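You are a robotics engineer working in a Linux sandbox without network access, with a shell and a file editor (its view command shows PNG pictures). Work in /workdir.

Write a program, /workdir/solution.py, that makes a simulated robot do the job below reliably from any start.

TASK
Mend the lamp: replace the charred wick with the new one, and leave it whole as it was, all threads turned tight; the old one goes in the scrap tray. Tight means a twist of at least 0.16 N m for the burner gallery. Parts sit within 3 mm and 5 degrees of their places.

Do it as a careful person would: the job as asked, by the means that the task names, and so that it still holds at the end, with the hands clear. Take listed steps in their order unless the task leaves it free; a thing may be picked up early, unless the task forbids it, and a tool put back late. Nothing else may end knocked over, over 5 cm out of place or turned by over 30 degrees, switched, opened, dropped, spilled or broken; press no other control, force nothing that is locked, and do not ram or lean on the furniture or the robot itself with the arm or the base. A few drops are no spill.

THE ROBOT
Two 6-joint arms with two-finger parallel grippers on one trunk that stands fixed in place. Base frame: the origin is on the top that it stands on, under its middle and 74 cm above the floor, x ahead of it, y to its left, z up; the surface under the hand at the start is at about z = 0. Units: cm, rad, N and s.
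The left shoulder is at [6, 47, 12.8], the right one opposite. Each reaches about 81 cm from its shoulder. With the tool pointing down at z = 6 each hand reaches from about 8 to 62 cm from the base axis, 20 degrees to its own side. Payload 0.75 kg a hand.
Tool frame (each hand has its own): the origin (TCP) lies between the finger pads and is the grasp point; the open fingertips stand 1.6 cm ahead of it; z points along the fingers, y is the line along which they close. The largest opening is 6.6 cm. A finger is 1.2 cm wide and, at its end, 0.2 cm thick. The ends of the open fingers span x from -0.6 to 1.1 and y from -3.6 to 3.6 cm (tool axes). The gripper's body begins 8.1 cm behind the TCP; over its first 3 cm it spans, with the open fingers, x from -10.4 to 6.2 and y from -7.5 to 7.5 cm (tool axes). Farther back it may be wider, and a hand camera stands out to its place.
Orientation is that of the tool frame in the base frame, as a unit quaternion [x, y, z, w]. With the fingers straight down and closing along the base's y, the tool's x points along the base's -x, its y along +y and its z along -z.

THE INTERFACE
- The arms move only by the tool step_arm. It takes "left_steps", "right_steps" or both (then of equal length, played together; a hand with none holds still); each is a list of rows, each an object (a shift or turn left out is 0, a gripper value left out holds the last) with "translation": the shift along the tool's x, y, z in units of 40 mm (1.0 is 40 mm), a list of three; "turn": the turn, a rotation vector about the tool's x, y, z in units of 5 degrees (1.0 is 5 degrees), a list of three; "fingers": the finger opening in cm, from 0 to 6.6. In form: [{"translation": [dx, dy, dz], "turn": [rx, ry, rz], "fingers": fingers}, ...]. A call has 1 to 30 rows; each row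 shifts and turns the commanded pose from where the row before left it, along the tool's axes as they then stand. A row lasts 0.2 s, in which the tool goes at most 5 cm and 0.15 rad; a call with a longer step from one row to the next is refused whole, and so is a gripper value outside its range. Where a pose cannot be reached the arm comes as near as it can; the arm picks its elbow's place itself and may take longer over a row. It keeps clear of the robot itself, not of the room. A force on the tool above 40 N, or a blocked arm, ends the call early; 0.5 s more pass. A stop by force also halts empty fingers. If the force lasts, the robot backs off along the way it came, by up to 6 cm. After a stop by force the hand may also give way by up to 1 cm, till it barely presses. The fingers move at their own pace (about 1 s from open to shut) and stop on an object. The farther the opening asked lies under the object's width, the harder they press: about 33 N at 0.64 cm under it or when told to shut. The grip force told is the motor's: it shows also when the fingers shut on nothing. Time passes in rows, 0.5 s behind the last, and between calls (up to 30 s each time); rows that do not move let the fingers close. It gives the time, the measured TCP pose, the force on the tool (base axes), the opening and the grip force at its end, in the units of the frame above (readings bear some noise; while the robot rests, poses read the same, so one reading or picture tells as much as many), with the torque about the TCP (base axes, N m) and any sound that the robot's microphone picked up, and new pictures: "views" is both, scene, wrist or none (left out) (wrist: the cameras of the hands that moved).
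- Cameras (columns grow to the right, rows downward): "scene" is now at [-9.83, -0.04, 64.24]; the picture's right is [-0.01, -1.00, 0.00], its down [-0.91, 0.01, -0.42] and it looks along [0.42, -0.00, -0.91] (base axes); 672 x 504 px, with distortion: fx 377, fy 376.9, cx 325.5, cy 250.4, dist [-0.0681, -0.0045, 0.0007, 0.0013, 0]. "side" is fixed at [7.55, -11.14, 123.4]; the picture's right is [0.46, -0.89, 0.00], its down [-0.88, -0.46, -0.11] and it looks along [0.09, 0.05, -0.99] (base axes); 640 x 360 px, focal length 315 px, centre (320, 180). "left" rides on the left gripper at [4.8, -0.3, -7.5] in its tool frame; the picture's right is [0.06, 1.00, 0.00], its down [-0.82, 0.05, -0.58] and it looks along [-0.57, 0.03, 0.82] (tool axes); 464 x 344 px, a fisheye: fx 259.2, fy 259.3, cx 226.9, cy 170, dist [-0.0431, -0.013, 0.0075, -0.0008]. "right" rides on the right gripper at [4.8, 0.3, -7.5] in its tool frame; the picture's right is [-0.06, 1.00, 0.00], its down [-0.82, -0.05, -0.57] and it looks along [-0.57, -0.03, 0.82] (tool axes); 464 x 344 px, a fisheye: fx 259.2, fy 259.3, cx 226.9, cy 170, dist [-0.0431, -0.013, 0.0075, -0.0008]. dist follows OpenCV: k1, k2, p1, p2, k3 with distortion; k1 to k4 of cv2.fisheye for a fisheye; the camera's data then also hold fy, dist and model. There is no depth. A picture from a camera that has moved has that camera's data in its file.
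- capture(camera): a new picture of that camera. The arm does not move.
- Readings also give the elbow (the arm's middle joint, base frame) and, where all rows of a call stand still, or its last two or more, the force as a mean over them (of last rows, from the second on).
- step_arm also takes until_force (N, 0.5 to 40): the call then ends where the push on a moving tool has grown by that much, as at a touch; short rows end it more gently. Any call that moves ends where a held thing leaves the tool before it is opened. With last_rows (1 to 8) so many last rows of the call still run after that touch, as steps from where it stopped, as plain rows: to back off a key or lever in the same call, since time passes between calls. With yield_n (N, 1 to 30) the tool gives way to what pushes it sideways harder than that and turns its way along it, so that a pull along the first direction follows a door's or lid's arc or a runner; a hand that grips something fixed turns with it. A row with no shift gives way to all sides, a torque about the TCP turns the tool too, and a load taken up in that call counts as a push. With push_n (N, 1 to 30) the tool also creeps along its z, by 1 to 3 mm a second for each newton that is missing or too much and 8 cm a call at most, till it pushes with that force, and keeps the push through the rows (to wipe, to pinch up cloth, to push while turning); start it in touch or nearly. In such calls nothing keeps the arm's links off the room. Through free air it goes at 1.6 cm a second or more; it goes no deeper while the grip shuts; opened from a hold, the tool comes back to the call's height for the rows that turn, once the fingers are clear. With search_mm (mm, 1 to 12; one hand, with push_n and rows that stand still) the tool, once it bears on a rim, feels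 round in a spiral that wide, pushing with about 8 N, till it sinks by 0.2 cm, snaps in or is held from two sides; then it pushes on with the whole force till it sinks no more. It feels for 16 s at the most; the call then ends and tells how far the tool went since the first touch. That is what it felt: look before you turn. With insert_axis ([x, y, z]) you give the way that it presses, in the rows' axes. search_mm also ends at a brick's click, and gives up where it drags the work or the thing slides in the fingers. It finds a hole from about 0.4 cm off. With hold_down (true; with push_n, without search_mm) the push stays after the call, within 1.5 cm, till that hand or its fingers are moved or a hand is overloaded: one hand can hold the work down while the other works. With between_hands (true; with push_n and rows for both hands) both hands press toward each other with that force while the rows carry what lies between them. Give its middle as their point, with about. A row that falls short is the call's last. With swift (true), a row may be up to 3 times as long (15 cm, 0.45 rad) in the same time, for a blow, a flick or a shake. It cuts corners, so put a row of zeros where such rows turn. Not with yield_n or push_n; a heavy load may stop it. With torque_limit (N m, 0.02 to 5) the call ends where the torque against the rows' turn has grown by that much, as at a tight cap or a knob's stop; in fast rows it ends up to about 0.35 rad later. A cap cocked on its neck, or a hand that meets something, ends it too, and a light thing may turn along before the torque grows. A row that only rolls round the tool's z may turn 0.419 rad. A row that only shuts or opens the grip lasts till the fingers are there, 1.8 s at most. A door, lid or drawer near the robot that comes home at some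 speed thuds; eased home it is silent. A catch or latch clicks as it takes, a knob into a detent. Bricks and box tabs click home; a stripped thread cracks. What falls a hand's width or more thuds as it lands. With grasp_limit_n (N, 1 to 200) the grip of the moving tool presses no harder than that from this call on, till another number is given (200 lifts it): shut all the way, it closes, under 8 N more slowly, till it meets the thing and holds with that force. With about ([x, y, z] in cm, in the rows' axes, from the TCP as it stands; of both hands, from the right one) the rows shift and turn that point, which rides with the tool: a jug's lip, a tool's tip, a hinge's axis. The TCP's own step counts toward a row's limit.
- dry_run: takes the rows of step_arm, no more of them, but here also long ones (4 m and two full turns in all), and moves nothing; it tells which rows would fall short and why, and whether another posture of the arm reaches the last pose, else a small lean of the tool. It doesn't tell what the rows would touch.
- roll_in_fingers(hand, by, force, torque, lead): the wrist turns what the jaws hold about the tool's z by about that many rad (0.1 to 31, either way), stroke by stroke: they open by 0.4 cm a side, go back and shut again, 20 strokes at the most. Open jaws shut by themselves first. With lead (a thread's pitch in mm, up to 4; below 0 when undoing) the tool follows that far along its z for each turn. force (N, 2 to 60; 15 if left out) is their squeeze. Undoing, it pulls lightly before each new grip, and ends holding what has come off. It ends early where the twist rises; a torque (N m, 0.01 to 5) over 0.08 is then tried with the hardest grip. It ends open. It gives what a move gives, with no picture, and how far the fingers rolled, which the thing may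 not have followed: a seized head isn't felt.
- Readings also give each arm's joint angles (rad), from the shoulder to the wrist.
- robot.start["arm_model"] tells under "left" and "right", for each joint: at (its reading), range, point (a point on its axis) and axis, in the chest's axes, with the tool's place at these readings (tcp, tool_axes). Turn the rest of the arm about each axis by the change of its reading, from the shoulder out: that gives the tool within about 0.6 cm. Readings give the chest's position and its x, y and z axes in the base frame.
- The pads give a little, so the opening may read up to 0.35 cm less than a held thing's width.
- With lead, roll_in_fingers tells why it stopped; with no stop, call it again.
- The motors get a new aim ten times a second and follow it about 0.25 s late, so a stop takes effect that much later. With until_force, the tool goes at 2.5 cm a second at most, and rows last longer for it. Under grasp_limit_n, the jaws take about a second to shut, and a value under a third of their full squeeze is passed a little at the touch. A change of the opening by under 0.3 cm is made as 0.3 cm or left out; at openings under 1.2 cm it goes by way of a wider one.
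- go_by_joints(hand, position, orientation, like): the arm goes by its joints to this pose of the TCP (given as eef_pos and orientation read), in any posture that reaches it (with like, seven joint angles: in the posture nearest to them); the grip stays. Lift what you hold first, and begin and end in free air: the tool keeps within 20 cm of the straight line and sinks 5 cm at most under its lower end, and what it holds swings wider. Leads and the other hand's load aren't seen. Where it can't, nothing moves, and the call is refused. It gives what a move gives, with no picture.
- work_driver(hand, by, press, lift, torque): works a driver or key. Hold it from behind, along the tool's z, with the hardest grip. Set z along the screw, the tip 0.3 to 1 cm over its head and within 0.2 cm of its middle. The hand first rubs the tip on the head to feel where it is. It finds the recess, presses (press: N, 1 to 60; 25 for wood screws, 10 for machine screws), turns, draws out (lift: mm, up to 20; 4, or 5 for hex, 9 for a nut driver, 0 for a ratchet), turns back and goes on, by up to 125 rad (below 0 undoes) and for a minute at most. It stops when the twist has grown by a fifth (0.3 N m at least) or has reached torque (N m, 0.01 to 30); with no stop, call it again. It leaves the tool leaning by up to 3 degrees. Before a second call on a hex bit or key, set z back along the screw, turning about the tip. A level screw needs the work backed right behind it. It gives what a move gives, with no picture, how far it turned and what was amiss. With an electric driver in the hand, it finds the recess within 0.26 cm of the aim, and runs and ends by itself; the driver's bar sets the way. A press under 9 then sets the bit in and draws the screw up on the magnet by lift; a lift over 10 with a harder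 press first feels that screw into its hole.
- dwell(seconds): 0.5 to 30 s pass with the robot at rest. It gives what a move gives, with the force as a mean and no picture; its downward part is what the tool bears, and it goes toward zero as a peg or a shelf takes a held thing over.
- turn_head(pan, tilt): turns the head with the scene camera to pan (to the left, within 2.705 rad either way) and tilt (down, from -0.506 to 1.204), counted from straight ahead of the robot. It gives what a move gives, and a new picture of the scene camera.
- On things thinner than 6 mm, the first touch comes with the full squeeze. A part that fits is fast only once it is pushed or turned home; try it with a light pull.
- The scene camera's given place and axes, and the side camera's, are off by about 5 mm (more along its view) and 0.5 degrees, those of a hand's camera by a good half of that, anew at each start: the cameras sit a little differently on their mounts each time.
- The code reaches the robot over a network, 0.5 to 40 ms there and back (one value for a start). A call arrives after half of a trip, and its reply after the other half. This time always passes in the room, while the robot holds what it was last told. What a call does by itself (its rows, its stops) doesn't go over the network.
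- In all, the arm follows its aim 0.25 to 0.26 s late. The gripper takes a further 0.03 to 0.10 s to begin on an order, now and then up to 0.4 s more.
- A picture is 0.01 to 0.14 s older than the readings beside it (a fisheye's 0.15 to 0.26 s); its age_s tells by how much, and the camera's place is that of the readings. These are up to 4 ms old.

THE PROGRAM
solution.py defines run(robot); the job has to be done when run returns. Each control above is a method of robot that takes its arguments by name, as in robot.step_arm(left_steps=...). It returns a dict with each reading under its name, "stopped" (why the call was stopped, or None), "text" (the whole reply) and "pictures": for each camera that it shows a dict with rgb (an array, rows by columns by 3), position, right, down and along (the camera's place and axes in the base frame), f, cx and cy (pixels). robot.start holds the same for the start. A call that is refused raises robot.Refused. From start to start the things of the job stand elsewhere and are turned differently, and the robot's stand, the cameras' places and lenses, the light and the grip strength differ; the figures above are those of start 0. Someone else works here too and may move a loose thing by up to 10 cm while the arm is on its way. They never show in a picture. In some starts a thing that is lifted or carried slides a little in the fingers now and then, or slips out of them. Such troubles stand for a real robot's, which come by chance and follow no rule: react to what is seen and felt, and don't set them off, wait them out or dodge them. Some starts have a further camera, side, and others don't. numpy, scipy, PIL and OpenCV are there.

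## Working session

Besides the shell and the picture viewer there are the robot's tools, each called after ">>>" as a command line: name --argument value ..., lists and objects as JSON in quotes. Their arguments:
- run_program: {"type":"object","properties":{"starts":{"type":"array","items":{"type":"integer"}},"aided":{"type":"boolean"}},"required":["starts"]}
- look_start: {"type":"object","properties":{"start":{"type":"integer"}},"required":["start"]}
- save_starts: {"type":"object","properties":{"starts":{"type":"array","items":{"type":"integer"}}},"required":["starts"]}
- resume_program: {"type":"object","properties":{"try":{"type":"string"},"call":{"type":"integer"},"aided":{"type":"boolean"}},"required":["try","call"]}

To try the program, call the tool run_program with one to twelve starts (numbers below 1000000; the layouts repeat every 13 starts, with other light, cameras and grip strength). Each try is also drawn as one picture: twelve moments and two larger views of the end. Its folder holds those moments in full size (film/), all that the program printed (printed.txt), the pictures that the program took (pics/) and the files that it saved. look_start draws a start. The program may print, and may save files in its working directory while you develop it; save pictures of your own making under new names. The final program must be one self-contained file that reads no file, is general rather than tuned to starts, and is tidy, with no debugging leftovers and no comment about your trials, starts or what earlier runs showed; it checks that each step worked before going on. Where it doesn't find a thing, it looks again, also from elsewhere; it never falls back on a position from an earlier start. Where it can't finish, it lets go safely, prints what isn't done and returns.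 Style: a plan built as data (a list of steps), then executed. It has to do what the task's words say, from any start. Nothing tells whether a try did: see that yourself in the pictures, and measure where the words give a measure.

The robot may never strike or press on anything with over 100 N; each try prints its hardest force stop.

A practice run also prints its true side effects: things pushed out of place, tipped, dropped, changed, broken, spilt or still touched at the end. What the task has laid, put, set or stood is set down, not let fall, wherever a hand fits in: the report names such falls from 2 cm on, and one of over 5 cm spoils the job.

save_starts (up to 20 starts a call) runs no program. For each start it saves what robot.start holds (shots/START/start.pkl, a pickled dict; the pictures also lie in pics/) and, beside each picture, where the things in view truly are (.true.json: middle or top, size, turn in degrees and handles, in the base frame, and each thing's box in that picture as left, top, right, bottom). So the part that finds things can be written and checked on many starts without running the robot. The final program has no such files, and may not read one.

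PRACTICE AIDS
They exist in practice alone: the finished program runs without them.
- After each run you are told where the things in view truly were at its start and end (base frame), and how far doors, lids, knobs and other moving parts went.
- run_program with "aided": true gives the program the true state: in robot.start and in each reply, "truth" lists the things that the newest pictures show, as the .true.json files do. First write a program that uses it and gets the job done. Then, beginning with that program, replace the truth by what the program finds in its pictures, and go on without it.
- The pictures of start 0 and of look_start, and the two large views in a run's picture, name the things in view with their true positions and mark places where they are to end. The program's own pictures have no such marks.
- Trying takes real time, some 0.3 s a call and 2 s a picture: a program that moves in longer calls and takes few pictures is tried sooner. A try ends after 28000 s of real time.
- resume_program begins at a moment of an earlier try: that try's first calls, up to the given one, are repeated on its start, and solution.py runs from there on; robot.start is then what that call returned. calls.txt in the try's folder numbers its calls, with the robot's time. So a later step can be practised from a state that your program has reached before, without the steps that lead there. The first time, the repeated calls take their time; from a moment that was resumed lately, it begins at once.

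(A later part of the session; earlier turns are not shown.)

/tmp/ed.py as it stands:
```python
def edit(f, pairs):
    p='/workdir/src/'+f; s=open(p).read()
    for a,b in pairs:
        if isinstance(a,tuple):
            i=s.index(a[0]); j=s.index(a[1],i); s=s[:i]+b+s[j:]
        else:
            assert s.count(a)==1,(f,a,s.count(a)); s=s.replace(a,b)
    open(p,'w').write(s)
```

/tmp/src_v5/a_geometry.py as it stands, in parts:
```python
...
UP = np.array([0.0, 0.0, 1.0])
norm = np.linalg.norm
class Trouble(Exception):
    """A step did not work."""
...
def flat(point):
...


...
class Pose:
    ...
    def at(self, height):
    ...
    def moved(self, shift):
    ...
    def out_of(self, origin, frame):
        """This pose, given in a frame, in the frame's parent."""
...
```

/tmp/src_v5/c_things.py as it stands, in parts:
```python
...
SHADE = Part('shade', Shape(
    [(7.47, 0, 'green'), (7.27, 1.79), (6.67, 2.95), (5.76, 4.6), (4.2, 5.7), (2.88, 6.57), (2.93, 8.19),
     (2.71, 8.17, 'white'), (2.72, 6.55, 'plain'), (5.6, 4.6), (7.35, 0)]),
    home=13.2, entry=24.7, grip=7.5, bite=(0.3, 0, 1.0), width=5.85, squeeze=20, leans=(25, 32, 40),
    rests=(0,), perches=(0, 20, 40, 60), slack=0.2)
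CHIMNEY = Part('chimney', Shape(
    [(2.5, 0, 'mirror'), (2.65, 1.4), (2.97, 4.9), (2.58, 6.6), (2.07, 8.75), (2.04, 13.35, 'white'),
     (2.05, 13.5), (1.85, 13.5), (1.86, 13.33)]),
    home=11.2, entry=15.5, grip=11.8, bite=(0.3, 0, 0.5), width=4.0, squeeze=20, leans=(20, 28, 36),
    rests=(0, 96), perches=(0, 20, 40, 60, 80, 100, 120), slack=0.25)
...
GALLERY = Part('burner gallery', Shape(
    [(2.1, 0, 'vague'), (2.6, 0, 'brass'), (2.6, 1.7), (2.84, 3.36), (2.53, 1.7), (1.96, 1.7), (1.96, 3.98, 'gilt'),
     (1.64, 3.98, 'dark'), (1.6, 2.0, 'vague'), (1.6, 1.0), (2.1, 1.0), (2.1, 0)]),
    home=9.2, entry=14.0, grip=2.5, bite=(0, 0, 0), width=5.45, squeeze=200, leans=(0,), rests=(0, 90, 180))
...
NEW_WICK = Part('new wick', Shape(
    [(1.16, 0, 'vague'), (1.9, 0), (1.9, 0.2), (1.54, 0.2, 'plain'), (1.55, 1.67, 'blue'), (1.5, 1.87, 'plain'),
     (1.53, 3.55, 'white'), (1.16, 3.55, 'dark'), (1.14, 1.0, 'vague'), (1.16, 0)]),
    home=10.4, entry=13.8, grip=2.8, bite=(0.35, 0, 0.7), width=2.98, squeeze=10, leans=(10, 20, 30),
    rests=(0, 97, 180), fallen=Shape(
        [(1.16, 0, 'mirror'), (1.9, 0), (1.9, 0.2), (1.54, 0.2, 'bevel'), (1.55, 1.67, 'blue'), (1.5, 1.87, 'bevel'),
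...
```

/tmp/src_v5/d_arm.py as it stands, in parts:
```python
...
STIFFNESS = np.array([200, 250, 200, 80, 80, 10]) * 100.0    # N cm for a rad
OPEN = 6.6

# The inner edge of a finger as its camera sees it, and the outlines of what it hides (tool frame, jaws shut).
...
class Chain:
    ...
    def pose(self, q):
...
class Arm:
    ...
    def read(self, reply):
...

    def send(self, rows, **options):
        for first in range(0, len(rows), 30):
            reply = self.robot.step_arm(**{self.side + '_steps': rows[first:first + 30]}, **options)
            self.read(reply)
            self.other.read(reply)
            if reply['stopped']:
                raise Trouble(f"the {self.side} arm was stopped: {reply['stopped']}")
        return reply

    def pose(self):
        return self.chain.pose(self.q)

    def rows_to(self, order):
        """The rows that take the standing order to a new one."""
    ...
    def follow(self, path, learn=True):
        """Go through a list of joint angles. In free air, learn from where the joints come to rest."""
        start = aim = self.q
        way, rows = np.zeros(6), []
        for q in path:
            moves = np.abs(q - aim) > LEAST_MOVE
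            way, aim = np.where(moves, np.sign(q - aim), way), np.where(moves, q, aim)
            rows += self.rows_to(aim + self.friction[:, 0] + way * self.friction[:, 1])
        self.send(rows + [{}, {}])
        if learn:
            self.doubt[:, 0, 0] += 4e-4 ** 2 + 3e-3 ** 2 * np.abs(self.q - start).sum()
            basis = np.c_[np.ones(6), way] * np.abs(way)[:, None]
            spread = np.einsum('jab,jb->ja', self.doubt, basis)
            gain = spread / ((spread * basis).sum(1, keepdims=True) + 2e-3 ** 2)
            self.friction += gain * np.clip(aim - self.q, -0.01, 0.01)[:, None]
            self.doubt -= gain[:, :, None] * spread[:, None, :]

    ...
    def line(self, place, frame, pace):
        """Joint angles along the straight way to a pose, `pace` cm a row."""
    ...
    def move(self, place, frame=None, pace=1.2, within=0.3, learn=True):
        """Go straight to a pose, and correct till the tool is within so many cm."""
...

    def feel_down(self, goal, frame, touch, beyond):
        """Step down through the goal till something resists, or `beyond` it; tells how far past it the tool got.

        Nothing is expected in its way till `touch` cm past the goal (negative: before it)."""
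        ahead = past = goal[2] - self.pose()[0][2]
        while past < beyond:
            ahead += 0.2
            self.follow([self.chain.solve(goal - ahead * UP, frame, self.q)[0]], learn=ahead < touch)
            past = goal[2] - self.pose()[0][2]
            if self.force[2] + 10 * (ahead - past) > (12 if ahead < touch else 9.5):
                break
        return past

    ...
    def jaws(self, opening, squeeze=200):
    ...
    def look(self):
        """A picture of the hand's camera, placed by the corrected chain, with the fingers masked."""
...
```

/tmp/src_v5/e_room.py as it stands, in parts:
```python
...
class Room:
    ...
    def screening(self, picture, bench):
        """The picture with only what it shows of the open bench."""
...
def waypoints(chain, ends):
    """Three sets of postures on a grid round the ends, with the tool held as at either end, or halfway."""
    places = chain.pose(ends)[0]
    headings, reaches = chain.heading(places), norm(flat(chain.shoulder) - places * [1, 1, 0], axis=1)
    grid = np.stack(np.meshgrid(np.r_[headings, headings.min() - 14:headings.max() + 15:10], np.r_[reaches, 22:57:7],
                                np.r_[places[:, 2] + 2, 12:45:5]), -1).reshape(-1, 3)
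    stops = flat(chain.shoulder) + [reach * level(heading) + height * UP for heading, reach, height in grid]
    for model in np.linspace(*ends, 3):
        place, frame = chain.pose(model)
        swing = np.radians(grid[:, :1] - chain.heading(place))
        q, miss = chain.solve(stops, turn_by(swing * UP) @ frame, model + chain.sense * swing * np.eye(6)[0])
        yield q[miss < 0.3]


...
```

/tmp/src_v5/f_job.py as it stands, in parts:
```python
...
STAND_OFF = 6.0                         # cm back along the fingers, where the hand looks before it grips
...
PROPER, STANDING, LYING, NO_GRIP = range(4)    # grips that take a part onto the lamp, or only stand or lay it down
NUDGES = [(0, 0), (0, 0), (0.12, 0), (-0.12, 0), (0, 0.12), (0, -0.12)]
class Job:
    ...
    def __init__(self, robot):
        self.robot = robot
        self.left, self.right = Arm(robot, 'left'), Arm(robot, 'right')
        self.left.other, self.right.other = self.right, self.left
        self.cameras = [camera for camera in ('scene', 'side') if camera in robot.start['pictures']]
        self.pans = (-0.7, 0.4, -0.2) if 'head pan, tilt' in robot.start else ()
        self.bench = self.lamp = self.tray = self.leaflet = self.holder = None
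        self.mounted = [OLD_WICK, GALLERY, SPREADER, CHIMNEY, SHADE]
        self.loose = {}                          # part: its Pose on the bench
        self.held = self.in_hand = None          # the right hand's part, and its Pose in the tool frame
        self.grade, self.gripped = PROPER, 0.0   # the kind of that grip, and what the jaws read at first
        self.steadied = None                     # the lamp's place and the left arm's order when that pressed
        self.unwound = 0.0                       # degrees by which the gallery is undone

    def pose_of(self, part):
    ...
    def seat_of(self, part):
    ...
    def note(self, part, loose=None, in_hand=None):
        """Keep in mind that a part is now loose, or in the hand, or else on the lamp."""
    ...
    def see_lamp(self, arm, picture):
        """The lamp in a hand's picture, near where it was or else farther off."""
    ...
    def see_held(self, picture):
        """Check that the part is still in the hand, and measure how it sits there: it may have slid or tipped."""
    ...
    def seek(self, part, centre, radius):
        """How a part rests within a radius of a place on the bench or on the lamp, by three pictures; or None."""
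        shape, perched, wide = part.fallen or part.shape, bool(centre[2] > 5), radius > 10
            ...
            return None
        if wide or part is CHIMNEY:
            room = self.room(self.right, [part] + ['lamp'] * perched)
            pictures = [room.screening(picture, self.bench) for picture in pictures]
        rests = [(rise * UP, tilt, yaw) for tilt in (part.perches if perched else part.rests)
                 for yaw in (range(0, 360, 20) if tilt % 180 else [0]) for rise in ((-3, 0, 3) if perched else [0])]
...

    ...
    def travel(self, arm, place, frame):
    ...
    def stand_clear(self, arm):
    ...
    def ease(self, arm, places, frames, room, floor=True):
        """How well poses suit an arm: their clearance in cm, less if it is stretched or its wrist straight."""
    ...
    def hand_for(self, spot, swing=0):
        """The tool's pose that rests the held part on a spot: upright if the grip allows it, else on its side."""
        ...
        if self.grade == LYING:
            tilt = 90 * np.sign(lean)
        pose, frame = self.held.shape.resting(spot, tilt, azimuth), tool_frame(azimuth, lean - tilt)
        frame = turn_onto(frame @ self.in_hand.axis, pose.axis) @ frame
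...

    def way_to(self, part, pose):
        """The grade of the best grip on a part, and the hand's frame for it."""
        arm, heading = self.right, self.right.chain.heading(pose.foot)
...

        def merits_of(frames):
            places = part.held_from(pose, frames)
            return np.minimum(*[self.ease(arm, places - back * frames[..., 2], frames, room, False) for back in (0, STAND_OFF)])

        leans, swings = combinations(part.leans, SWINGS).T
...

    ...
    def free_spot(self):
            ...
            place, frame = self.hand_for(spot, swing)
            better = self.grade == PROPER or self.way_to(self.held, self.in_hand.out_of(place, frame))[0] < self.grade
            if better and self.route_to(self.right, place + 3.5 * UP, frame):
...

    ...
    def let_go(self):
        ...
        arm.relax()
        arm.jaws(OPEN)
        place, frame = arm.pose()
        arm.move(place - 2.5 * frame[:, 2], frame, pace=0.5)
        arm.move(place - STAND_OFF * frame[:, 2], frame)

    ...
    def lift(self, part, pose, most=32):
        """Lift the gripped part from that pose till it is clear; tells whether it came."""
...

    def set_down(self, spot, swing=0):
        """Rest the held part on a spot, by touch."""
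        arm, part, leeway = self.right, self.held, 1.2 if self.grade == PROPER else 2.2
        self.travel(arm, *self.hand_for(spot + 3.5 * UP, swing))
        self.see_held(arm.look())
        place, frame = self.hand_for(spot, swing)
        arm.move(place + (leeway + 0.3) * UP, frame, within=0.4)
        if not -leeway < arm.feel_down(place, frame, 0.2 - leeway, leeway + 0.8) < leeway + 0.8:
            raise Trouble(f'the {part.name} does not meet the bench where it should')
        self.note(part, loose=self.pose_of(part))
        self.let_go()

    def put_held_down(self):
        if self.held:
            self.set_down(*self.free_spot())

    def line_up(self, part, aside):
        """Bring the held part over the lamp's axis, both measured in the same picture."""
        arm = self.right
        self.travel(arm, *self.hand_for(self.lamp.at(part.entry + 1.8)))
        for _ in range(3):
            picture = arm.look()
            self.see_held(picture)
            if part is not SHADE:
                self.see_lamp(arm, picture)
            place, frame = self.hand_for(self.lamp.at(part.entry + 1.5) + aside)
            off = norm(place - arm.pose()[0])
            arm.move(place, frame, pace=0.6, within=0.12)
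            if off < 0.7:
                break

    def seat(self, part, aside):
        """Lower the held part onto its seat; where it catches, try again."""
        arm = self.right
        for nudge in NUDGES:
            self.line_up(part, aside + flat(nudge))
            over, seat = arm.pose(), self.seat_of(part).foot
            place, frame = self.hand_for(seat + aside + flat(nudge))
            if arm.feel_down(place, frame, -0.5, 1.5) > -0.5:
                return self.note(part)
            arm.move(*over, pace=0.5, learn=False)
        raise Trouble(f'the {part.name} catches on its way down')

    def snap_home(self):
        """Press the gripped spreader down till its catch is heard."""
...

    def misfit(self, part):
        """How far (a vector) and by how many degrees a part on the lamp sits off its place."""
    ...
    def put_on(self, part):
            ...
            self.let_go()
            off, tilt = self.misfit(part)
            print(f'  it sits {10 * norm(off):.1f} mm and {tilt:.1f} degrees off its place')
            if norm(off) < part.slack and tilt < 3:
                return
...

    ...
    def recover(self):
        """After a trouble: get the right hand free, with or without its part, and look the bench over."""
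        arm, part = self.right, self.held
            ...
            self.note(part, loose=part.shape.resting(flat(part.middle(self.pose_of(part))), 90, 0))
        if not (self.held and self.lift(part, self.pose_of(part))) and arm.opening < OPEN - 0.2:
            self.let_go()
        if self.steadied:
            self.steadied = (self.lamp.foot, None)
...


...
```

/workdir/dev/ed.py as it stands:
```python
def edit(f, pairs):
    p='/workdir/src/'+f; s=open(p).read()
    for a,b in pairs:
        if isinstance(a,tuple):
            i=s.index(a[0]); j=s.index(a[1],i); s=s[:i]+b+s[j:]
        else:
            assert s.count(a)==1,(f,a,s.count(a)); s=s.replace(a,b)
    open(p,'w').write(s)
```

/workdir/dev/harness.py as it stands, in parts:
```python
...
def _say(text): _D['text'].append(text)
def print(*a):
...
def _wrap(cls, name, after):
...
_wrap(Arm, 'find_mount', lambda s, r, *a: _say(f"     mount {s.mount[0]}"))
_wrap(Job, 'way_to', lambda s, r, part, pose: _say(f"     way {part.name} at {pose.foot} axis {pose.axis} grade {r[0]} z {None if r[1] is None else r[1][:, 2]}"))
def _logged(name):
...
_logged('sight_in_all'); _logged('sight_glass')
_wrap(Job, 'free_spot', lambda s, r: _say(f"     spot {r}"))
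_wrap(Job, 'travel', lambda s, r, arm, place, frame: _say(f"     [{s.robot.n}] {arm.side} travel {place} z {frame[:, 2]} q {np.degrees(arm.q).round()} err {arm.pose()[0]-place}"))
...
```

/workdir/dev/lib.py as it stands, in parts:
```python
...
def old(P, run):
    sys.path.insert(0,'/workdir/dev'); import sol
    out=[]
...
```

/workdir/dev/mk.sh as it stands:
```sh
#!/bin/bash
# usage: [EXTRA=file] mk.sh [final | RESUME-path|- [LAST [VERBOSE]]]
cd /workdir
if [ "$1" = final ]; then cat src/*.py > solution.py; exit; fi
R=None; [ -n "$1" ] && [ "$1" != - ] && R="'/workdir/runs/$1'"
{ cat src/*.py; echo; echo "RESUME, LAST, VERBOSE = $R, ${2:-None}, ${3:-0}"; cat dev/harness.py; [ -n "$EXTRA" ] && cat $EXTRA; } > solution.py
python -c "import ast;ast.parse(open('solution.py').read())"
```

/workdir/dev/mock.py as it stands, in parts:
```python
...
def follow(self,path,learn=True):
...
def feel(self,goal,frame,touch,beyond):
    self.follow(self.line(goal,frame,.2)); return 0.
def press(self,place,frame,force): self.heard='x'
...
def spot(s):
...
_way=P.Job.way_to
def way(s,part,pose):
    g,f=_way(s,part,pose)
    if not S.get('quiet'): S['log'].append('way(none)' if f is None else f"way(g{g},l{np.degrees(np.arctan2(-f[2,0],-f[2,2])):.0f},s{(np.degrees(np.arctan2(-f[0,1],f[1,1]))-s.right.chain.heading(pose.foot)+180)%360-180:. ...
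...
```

```bash
cd /workdir/dev && cat > /tmp/e1.py <<'EOF'
import sys; sys.path.insert(0,'/workdir/dev')
from ed import edit
edit('d_arm.py', [
("OPEN = 6.6\n", "STRAIGHT = 0.2                                               # rad: rows cannot steer a wrist that is bent less\nOPEN = 6.6\n"),
(("    def send(self", "    def pose(self):\n        return self.chain"), '''    def heed(self, reply):
        self.read(reply)
        self.other.read(reply)
        if reply['stopped']:
            raise Trouble(f"the {self.side} arm was stopped: {reply['stopped']}")
        return reply

    def send(self, rows, **options):
        """Play rows. Where one falls short, the rest are lost and the order has to be given anew."""
        reply = None
        for first in range(0, len(rows), 30):
            reply = self.heed(self.robot.step_arm(**{self.side + '_steps': rows[first:first + 30]}, **options))
            if any('out of reach' in key for key in reply):
                self.swing(self.q)
                raise Trouble(f'the {self.side} arm falls short of its way')
        return reply

    def swing(self, order):
        """Go to an order by the joints, which also makes the robot's own order the same as this one."""
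        place, frame = self.motor.pose(order)
        reply = self.robot.go_by_joints(hand=self.side, position=place.tolist(), like=np.insert(order, 2, 0).tolist(),
                                        orientation=Rotation.from_matrix(frame).as_quat().tolist())
        self.order = order
        self.heed(reply)

'''),
('''            rows += self.rows_to(aim + self.friction[:, 0] + way * self.friction[:, 1])
        self.send(rows + [{}, {}])
''', '''            order = aim + self.friction[:, 0] + way * self.friction[:, 1]
            if min(abs(order[4]), np.sign(order[4]) * self.order[4]) > STRAIGHT:
                rows += self.rows_to(order)
            elif abs(order[4]) > STRAIGHT or q is path[-1]:
                self.send(rows)
                self.swing(order)
                rows = []
        self.send(rows + [{}, {}])
        if np.abs(self.q - self.order).max() > 0.3:
            self.swing(self.q)
            raise Trouble(f'the {self.side} arm does not follow')
'''),
('''                break

    def feel_down''', '''                break
        if norm(tcp - place) > 1.5:
            raise Trouble(f'the {self.side} arm does not get to {np.round(place)}')

    def feel_down'''),
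])
edit('e_room.py', [("        yield q[miss < 0.3]\n", "        yield q[(miss < 0.3) & (np.abs(q[:, 4]) > 1.5 * STRAIGHT)]\n")])
edit('f_job.py', [
("        self.unwound = 0.0                       # degrees by which the gallery is undone\n",
 "        self.unwound = 0.0                       # degrees by which the gallery is undone\n"
 "        self.offsets = {}                        # part: how far aside of its seat it was seen on the lamp\n"),
(("    def set_down(self", "    def put_held_down"), '''    def set_down(self, spot, swing=0):
        """Rest the held part on a spot, by touch. How it sits in a makeshift grip is not known well."""
        arm, part, proper = self.right, self.held, self.grade == PROPER
        self.travel(arm, *self.hand_for(spot + 3.5 * UP, swing))
        self.see_held(arm.look())
        place, frame = self.hand_for(spot, swing)
        early, late = (1.2, 2.0) if proper else (3.0, max(place[2] - spot[2] - 1.8, 0.8))
        arm.move(place + (early + 0.3) * UP, frame, within=0.4)
        past = arm.feel_down(place, frame, 0.2 - early, late)
        if proper and not -early < past < late:
            raise Trouble(f'the {part.name} does not meet the bench where it should')
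        self.note(part, loose=self.pose_of(part).moved(past * UP))
        self.let_go()

'''),
(("    def line_up(self", "    def snap_home"), '''    def line_up(self, part, aside):
        """Bring the held part over the lamp's axis, both measured in the same picture."""
        arm = self.right
        self.travel(arm, *self.hand_for(self.lamp.at(part.entry + 1.8)))
        for _ in range(3):
            picture = arm.look()
            self.see_held(picture)
            if part is not SHADE:
                self.see_lamp(arm, picture)
            place, frame = self.hand_for(self.lamp.at(part.entry + 1.5) + aside)
            off = norm(place - arm.pose()[0])
            arm.move(place, frame, pace=0.6, within=0.12)
            if off < 0.7:
                break

    def seat(self, part, aside):
        """Lower the held part onto its seat; where it catches, try again. The gallery first has to go over the wick."""
        arm, onto = self.right, self.offsets[NEW_WICK] if part is GALLERY else aside
        for nudge in NUDGES:
            self.line_up(part, onto + flat(nudge))
            over, seat = arm.pose(), self.seat_of(part).foot
            clear = part is not GALLERY or arm.feel_down(*self.hand_for(seat + onto + flat(nudge)), -1.0, -1.4) > -1.4
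            if clear and arm.feel_down(*self.hand_for(seat + aside + flat(nudge)), -0.5, 1.5) > -0.5:
                return self.note(part)
            arm.move(*over, pace=0.5, learn=False)
        raise Trouble(f'the {part.name} catches on its way down')

'''),
("            arm.jaws(OPEN)\n            self.stand_clear(arm)\n", "            arm.swing(arm.q)\n            arm.jaws(OPEN)\n            self.stand_clear(arm)\n"),
("            off, tilt = self.misfit(part)\n            print(f'  it sits", "            off, tilt = self.misfit(part)\n            self.offsets[part] = np.clip(flat(off), -0.15, 0.15)\n            print(f'  it sits"),
('''        if not (self.held and self.lift(part, self.pose_of(part))) and arm.opening < OPEN - 0.2:
            self.let_go()
''', '''        self.grade = max(self.grade, STANDING)
        if not (self.held and self.lift(part, self.pose_of(part))) and arm.opening < OPEN - 0.2:
            self.let_go()
'''),
("get the right hand free, with or without its part, and look the bench over.", "get the right hand free, trust its grip no more, and look the bench over."),
])
EOF
python /tmp/e1.py; awk '/== 9 /,/== 10 /' ../runs/050_start49/detail.txt | grep -v " move \|sight12\|pattern\|travel" | cut -c1-200 | head -60
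```

```text
== 9 at call 400 t=827.3 cpu=61
>> put the charred wick in the scrap tray
     way charred wick at [15.27 -5.73 10.33] axis [0. 0. 1.] grade 0 z [ 0.04  0.17 -0.98]
     fit #47 lamp: at [15.3  -6.12  6.87] moved [ 0.03 -0.39 -0.06] tilt [0.29 0.64] n=436 share=0.97 | err [ 0.7  -0.02 -0.13] true tilt 0
     [410] right jaws (0, 10) -> 2.97 F [-0.1   2.07  4.75]
     [411] right press 2.2 at [15.35 -5.94 13.71] off [-0.31  0.21 -0.5 ] mm turn [-0.  0.  0.] F [-1.33 -2.79 -5.91] w 2.97
     [412] right press 3.0 at [15.36 -5.96 13.86] off [-0.21  0.02  0.4 ] mm turn [0.   0.   0.01] F [-1.18 -2.33 -6.15] w 2.97
     [413] right press 3.8 at [15.35 -5.95 13.89] off [-0.31  0.12  0.1 ] mm turn [0.   0.   0.01] F [-0.83 -2.03 -6.61] w 2.97
     [414] right press 4.5 at [15.34 -5.9  14.07] off [-0.41  0.64  1.29] mm turn [-0.07  0.09  0.02] F [-1.49 -2.41 -6.97] w 2.97
     [415] right press 5.2 at [15.32 -5.86 14.12] off [-0.6   1.04  1.2 ] mm turn [0.09 0.08 0.02] F [-1.15 -0.58 -5.25] w 2.97
     sight0.8 #48 charred wick: at [15.36 -5.9  16.93] moved [0.06 0.14 0.05] tilt [-0.12  1.23] n=30 share=1.00 | err [ 0.76  0.2  -0.07] true tilt 0
>>   INJECT charred wick at [ 14. -14.  17.]
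     [422] t=870.4 step_arm stopped=None heard=thud
     [425] right jaws (0,) -> 0.0 F [-0.35 -1.68 -1.17]
>>   dropped
     [429] right jaws (6.6,) -> 6.6 F [1.43 5.82 2.2 ]
     sight_in_all #54 charred wick: score 2.83 at [ 13.38 -16.7    1.94] axis [-0.01 -0.   -1.  ] tilt 180 | err [ 0.58 -0.    0.14] true tilt 180
>>   search 3 pics: [ 13.4 -16.7   1.9] t180 true ([12.8, -16.7, 1.8], 180)
     sight_in_all #57 charred wick: score 2.90 at [ 13.36 -16.71   1.89] axis [ 0.    0.02 -1.  ] tilt 179 | err [ 0.56 -0.01  0.09] true tilt 180
>>   search 3 pics: [ 13.4 -16.7   1.9] t179 true ([12.8, -16.7, 1.8], 180)
     way charred wick at [ 13.36 -16.74   3.67] axis [ 0.    0.02 -1.  ] grade 2 z [ 0.    0.78 -0.63]
     [465] right jaws (0, 10) -> 3.52 F [ 2.5   4.67 -0.19]
     way charred wick at [ -8.64 -21.65   1.9 ] axis [ 0.5  -0.87  0.  ] grade 2 z [ 0.17 -0.3  -0.94]
     way charred wick at [-10.21 -21.43   1.9 ] axis [ 0.97 -0.26  0.  ] grade 2 z [ 0.33 -0.09 -0.94]
     way charred wick at [ -3.39 -21.38   1.9 ] axis [ 0.89 -0.46  0.  ] grade 1 z [-0.57  0.3  -0.77]
     spot (array([ -1.82, -22.2 ,   0.  ]), 45)
     [486] right feel (-2.0, 3.0) past -0.12 off [ 0.46 -0.44  0.  ] mm F [ 1.43 -3.81 12.95] w 3.52
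     [489] right jaws (6.6,) -> 6.6 F [ 0.63 -0.91 -0.18]
     sight_in_all #63 charred wick: score 2.27 at [ -0.96 -22.11   1.71] axis [ 0.91 -0.39 -0.11] tilt 96 | err [0.64 0.39 0.01] true tilt 97
>>   search 3 pics: [ -1.  -22.1   1.7] t96 true ([-1.6, -22.5, 1.7], 97)
     way charred wick at [ -2.58 -21.41   1.9 ] axis [ 0.91 -0.39 -0.11] grade 2 z [-0.43  0.13 -0.89]
     [513] right jaws (0, 10) -> 3.01 F [0.54 4.54 0.71]
     way charred wick at [ -4.56 -23.18   1.9 ] axis [0.94 0.34 0.  ] grade 1 z [-0.6  -0.22 -0.77]
     spot (array([ -2.89, -22.57,   0.  ]), 90)
     [521] right feel (-2.0, 3.0) past -1.96 off [2.54 2.11 0.  ] mm F [4.16 2.67 9.58] w 2.86
     [524] right jaws (6.6,) -> 6.56 F [-0.22  0.04  0.88]
     sight_in_all #69 charred wick: score 3.09 at [ -1.91 -21.92   1.73] axis [ 0.94  0.33 -0.12] tilt 97 | err [0.59 0.38 0.03] true tilt 97
>>   search 3 pics: [ -1.9 -21.9   1.7] t97 true ([-2.5, -22.3, 1.7], 97)
     way charred wick at [ -3.57 -22.51   1.94] axis [ 0.94  0.33 -0.12] grade 2 z [-0.06 -0.16 -0.98]
     [545] right jaws (0, 10) -> 2.97 F [ 0.72 -0.31 -0.19]
     way charred wick at [ -1.19 -20.17   1.9 ] axis [ 0.26 -0.97  0.  ] grade 2 z [ 0.25 -0.29 -0.93]
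     way charred wick at [  1.   -18.65   1.9 ] axis [-0.54 -0.84  0.  ] grade 2 z [ 0.15 -0.09 -0.98]
     way charred wick at [ -0.58 -20.24   1.9 ] axis [-0.95 -0.3   0.  ] grade 2 z [-0.33 -0.1  -0.94]
     way charred wick at [ -9.6  -17.04   1.9 ] axis [ 0.46 -0.89  0.  ] grade 2 z [-0.15 -0.08 -0.98]
     way charred wick at [ -3.51 -22.74   1.9 ] axis [0.95 0.3  0.  ] grade 1 z [-0.61 -0.19 -0.77]
     spot (array([ -1.82, -22.2 ,   0.  ]), 90)
     [564] right feel (-2.0, 3.0) past 0.24 off [1.02 0.68 0.  ] mm F [1.72 1.03 9.44] w 2.97
     [567] right jaws (6.6,) -> 6.56 F [-0.4   0.97 -0.26]
     sight_in_all #75 charred wick: score 3.13 at [ -1.76 -21.81   1.72] axis [ 0.95  0.29 -0.12] tilt 97 | err [0.54 0.29 0.02] true tilt 97
>>   search 3 pics: [ -1.8 -21.8   1.7] t97 true ([-2.3, -22.1, 1.7], 97)
     way charred wick at [ -3.45 -22.32   1.93] axis [ 0.95  0.29 -0.12] grade 2 z [-0.12  0.   -0.99]
     [588] right jaws (0, 10) -> 2.97 F [-1.58  2.02  0.03]
     way charred wick at [ -1.28 -23.9    1.9 ] axis [-0.3   0.95  0.  ] grade 2 z [ 0.1  -0.33 -0.94]
     way charred wick at [ -3.51 -22.74   1.9 ] axis [0.95 0.3  0.  ] grade 1 z [-0.61 -0.19 -0.77]
     spot (array([ -1.82, -22.2 ,   0.  ]), -90)
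     [608] right feel (-2.0, 3.0) past 0.32 off [2.06 0.98 0.  ] mm F [ 1.78 -0.75 13.25] w 2.97
     [611] right jaws (6.6,) -> 6.58 F [-0.46  1.19 -0.53]
     sight_in_all #81 charred wick: score 2.94 at [ -1.52 -22.34   1.68] axis [ 0.94  0.31 -0.12] tilt 97 | err [ 0.58  0.26 -0.02] true tilt 97
>>   search 3 pics: [ -1.5 -22.3   1.7] t97 true ([-2.1, -22.6, 1.7], 97)
     way charred wick at [ -3.2  -22.88   1.88] axis [ 0.94  0.31 -0.12] grade 2 z [-0.07 -0.17 -0.98]
```

```bash
cd /workdir/dev; awk '/== 6 /,/== 7 /' ../runs/050_start41/detail.txt | grep -v " move \|sight12\|pattern\|travel\|press" | cut -c1-200 | head -42; cat ../runs/050_start41/printed.txt | cut -c1-1500
```

```text
== 6 at call 137 t=291.8 cpu=31
>> pull the flame spreader out
     way flame spreader at [17.59 -9.01 12.13] axis [0. 0. 1.] grade 0 z [ 0.08  0.25 -0.97]
     fit #22 lamp: at [17.4  -9.07  6.94] moved [-0.18 -0.06  0.01] tilt [0.61 0.51] n=404 share=0.95 | err [-0.6  -0.27 -0.06] true tilt 0
     [144] right jaws (0, 200) -> 3.42 F [-0.03  1.87  6.5 ]
     [148] t=308.6 step_arm stopped=None heard=pop
     sight0.8 #23 flame spreader: at [17.47 -9.07 16.79] moved [-0.11 -0.03 -0.01] tilt [0.63 1.72] n=89 share=0.97 | err [-0.63 -0.27 -0.11] true tilt 1
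     spot (array([ 35.1 , -37.83,   0.  ]), 0)
>>   INJECT flame spreader at [ 23. -20.  18.]
     [154] t=320.2 step_arm stopped=None heard=thud
     [157] right jaws (0,) -> 0.0 F [3.3  6.13 2.81]
>>   dropped
     [161] right jaws (6.6,) -> 6.59 F [2.04 4.33 1.11]
     sight_in_all #28 flame spreader: score 1.21 at [ 22.4  -16.41   1.31] axis [-0.65  0.54  0.54] tilt 57 | err [-10.7   11.49  -0.39] true tilt 180
     sight_in_all #31 flame spreader: score 2.28 at [ 32.55 -28.16   1.61] axis [ 0.02 -0.01 -1.  ] tilt 179 | err [-0.55 -0.26 -0.09] true tilt 180
     sight_in_all #34 flame spreader: score 2.67 at [ 32.68 -28.46   1.64] axis [-0.02  0.01 -1.  ] tilt 179 | err [-0.42 -0.56 -0.06] true tilt 180
>>   search 9 pics: [ 32.7 -28.5   1.6] t179 true ([33.1, -27.9, 1.7], 180)
     way flame spreader at [ 32.71 -28.48   3.28] axis [-0.02  0.01 -1.  ] grade 2 z [ 0.37  0.67 -0.64]
     [207] right jaws (0, 200) -> 1.04 F [-3.02  0.73  0.31]
     way flame spreader at [ -4.81 -28.25   1.78] axis [ 0.5  -0.87  0.  ] grade 2 z [ 0.  0. -1.]
     way flame spreader at [ -5.58 -29.25   1.78] axis [ 0.97 -0.26  0.  ] grade 1 z [-0.66  0.04 -0.75]
     spot (array([ -3.99, -29.68,   0.  ]), 45)
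     [228] right feel (-2.0, 3.0) past -0.33 off [1.29 0.74 0.  ] mm F [-1.18 -0.25  9.87] w 1.04
     [231] right jaws (6.6,) -> 6.59 F [ 2.14 -2.7  -0.18]
     sight_in_all #40 flame spreader: score 2.35 at [ -2.84 -28.     1.79] axis [ 0.95 -0.32 -0.01] tilt 90 | err [-0.64 -0.   -0.01] true tilt 90
>>   search 3 pics: [ -2.8 -28.    1.8] t90 true ([-2.2, -28.0, 1.8], 90)
     way flame spreader at [ -4.41 -27.48   1.8 ] axis [ 0.95 -0.32 -0.01] grade 1 z [-0.66  0.08 -0.75]
     [253] right jaws (0, 200) -> 0.0 F [-0.31  0.92 -5.22]
>>   the jaws read 0.0 cm on the flame spreader
     [257] right jaws (6.6,) -> 6.55 F [-0.02  1.51 -4.3 ]
     sight_in_all #45 flame spreader: score 0.35 at [ -5.85 -25.47   1.67] axis [0. 0. 1.] tilt 0 | err [-1.25 -7.17 -0.03] true tilt 180
     sight_in_all #48 flame spreader: score 2.60 at [ -5.12 -18.36   1.67] axis [-0.01 -0.01 -1.  ] tilt 179 | err [-0.52 -0.06 -0.03] true tilt 180
     sight_in_all #51 flame spreader: score 3.37 at [ -5.29 -18.45   1.57] axis [-0.01  0.03 -1.  ] tilt 178 | err [-0.69 -0.15 -0.13] true tilt 180
>>   search 9 pics: [ -5.3 -18.5   1.6] t178 true ([-4.6, -18.3, 1.7], 180)
     way flame spreader at [ -5.28 -18.51   3.22] axis [-0.01  0.03 -1.  ] grade 2 z [ 0.49 -0.56 -0.67]
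     [299] right jaws (0, 200) -> 1.62 F [-2.52  4.35 -0.01]
     way flame spreader at [ 32.56 -38.58   1.78] axis [0.42 0.91 0.  ] grade 1 z [-0.27 -0.58 -0.77]
     spot (array([ 33.26, -37.08,   0.  ]), 45)
     [326] right feel (-2.0, 3.0) past 0.54 off [1.22 2.1  0.  ] mm F [-0.12 -0.98  6.79] w 1.62
     [329] right jaws (6.6,) -> 6.55 F [ 1.55 -1.38 -4.26]
     sight_in_all #57 flame spreader: score 1.64 at [ 32.96 -35.97   1.36] axis [ 0.43 -0.75  0.5 ] tilt 60 | err [-0.94  0.83 -0.34] true tilt 90
     sight_in_all #60 flame spreader: score 1.69 at [ 34.3  -38.07   1.63] axis [ 0. -0. -1.] tilt 180 | err [ 0.4  -1.27 -0.07] true tilt 90
[6] INJECT flame spreader at [ 23. -20.  18.] | [6] dropped | [6] search 9 pics: [ 32.7 -28.5   1.6] t179 true ([33.1, -27.9, 1.7], 180) | [6] search 3 pics: [ -2.8 -28.    1.8] t90 true ([-2.2, -28.0, 1.8], 90) | [6] the jaws read 0.0 cm on the flame spreader | [6] search 9 pics: [ -5.3 -18.5   1.6] t178 true ([-4.6, -18.3, 1.7], 180) | [6] search 9 pics: [ 33.1 -36.1   1.3] t59 true ([33.9, -36.8, 1.7], 90) | [6] the jaws read 0.0 cm on the flame spreader | [6] the jaws read 0.0 cm on the flame spreader
NOT DONE from 6 434 calls 1150.6 s, cpu 185
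```

```bash
cd /workdir/dev && cat > /tmp/e2.py <<'EOF'
import sys; sys.path.insert(0,'/workdir/dev')
from ed import edit
edit('f_job.py', [
('''        if wide or part is CHIMNEY:
            room = self.room(self.right, [part] + ['lamp'] * perched)
            pictures = [room.screening(picture, self.bench) for picture in pictures]
''', '''        room = self.room(self.right, [part, 'lamp' if perched else 'tray' if centre[2] else None])
        pictures = [room.screening(picture, self.bench) for picture in pictures]
'''),
("            tilt = 90 * np.sign(lean)\n", "            tilt = np.sign(lean) * min(self.held.rests, key=lambda rest: abs(rest - 90))\n"),
('''    def way_to(self, part, pose):
        """The grade of the best grip on a part, and the hand's frame for it."""''',
 '''    def way_to(self, part, pose, spare=0.0):
        """The grade of the best grip on a part, with so many cm to spare, and the hand's frame for it."""'''),
("            return np.minimum(*[self.ease(arm, places - back * frames[..., 2], frames, room, False) for back in (0, STAND_OFF)])\n",
 "            near, far = (self.ease(arm, places - back * frames[..., 2], frames, room, False) for back in (0, STAND_OFF))\n"
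 "            return np.minimum(near, far) - spare\n"),
("self.way_to(self.held, self.in_hand.out_of(place, frame))[0]", "self.way_to(self.held, self.in_hand.out_of(place, frame), 0.8)[0]"),
])
EOF
python /tmp/e2.py
python - <<'EOF'
import re
s=open('/workdir/dev/harness.py').read()
s=s.replace("lambda s, r, part, pose: _say(f\"     way","lambda s, r, part, pose, *a: a or _say(f\"     way")
s=s.replace("_wrap(Job, 'free_spot'","_wrap(Arm, 'swing', lambda s, r, order: _say(f\"     [{s.robot.n}] {s.side} swing to {np.degrees(order).round()} err {np.degrees(s.q-order)}\"))\n_wrap(Job, 'free_spot'")
open('/workdir/dev/harness.py','w').write(s)
s=open('/workdir/dev/mock.py').read()
s=s.replace("def way(s,part,pose):\n    g,f=_way(s,part,pose)","def way(s,part,pose,*a):\n    g,f=_way(s,part,pose,*a)")
s=s.replace("self.follow(self.line(goal,frame,.2)); return 0.","self.follow(self.line(goal-min(beyond+.1,0)*UP,frame,.2)); return min(beyond+.1,0.)")
open('/workdir/dev/mock.py','w').write(s)
EOF
(python mock.py q 0 1 2 3 4 5 6 > /tmp/m1.txt 2>&1 &  python mock.py q 7 8 9 10 11 12 > /tmp/m2.txt 2>&1; wait); cut -c1-150 /tmp/m1.txt /tmp/m2.txt
```

```text
START 0 lamp [17.03 -1.  ] [-0.8  0.2] wick [-0.5  0.1] tray [-0.5 -0.1] holder [14.12 20.18] leaflet [array([ 28.7, -37.7,   0. ]), -102]
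   ok 973 s
START 1 lamp [16.42 -6.58] [-0.7  0.3] wick [-0.4  0.2] tray [-0.   0.1] holder [-4.95 21.64] leaflet [array([ 35.7, -36.3,   0. ]), -78]
   ok 961 s
START 2 lamp [18.02 -8.44] [0.  0.4] wick [0.1 0.6] tray [-0.4  0.4] holder [13.63  5.79] leaflet [array([ 40.6, -39.1,   0. ]), -93]
   ok 960 s
START 3 lamp [19.72 -1.  ] [ 0.6 -0.3] wick [ 0.7 -0.3] tray [0.7 0.2] holder [ 0.5 -0.7] leaflet [array([ 30.8, -39.8,   0. ]), -87]
   ok 983 s
START 4 lamp [17.52  0.47] [-0.2 -0.4] wick [ 0.2 -0.6] tray [ 0.4 -0.3] holder [ 0.2 -0.3] leaflet [array([ 33.6, -37. ,   0. ]), -90]
   ok 999 s
START 5 lamp [16.05  2.98] [ 0.1 -0.3] wick [ 0.2 -0.4] tray [ 0.3 -0.5] holder [ 0.4 -0.1] leaflet [array([ 30.1, -34.9,   0. ]), -102]
   ok 982 s
START 6 lamp [15.61 -2.97] [-0.6 -0.1] wick [-0.4 -0.1] tray [ 0.1 -0.2] holder [-0.1  0.3] leaflet [array([ 31.5, -41.9,   0. ]), -72]
   ok 975 s
START 7 lamp [15.6  -9.95] [-0.6 -0.4] wick [-0.3 -0.4] tray [-0.1 -0.1] holder [ 1.32 15.33] leaflet [array([ 35.7, -27.9,   0. ]), -81]
   ok 966 s
START 8 lamp [16.96  2.61] [-0.4  0.1] wick [-0.5  0.4] tray [-0.6  0.1] holder [-0.3  0.5] leaflet [array([ 30.8, -34.9,   0. ]), -96]
   ok 1002 s
START 9 lamp [18.77  0.03] [0.1 0.7] wick [0.3 0.7] tray [0.3 0.5] holder [ 1.95 12.69] leaflet [array([ 31.5, -39.8,   0. ]), -81]
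   ok 987 s
START 10 lamp [14.79 -5.03] [0.4 0.5] wick [0.5 0.3] tray [0.7 0.2] holder [-8.5  12.15] leaflet [array([ 28.7, -35.6,   0. ]), -93]
   ok 974 s
START 11 lamp [ 16.47 -12.96] [0.1 0.2] wick [ 0.4 -0. ] tray [ 0.6 -0.1] holder [ 3.09 19.19] leaflet [array([ 35. , -37.7,   0. ]), -93]
   ok 958 s
START 12 lamp [18.52  0.67] [ 0.1 -0.4] wick [ 0.5 -0.4] tray [ 0.9 -0.6] holder [-2.61 25.79] leaflet [array([ 28.7, -38.4,   0. ]), -96]
   ok 979 s
```

```bash
cd /workdir && dev/mk.sh - None 1
```

```text
(no output)
```

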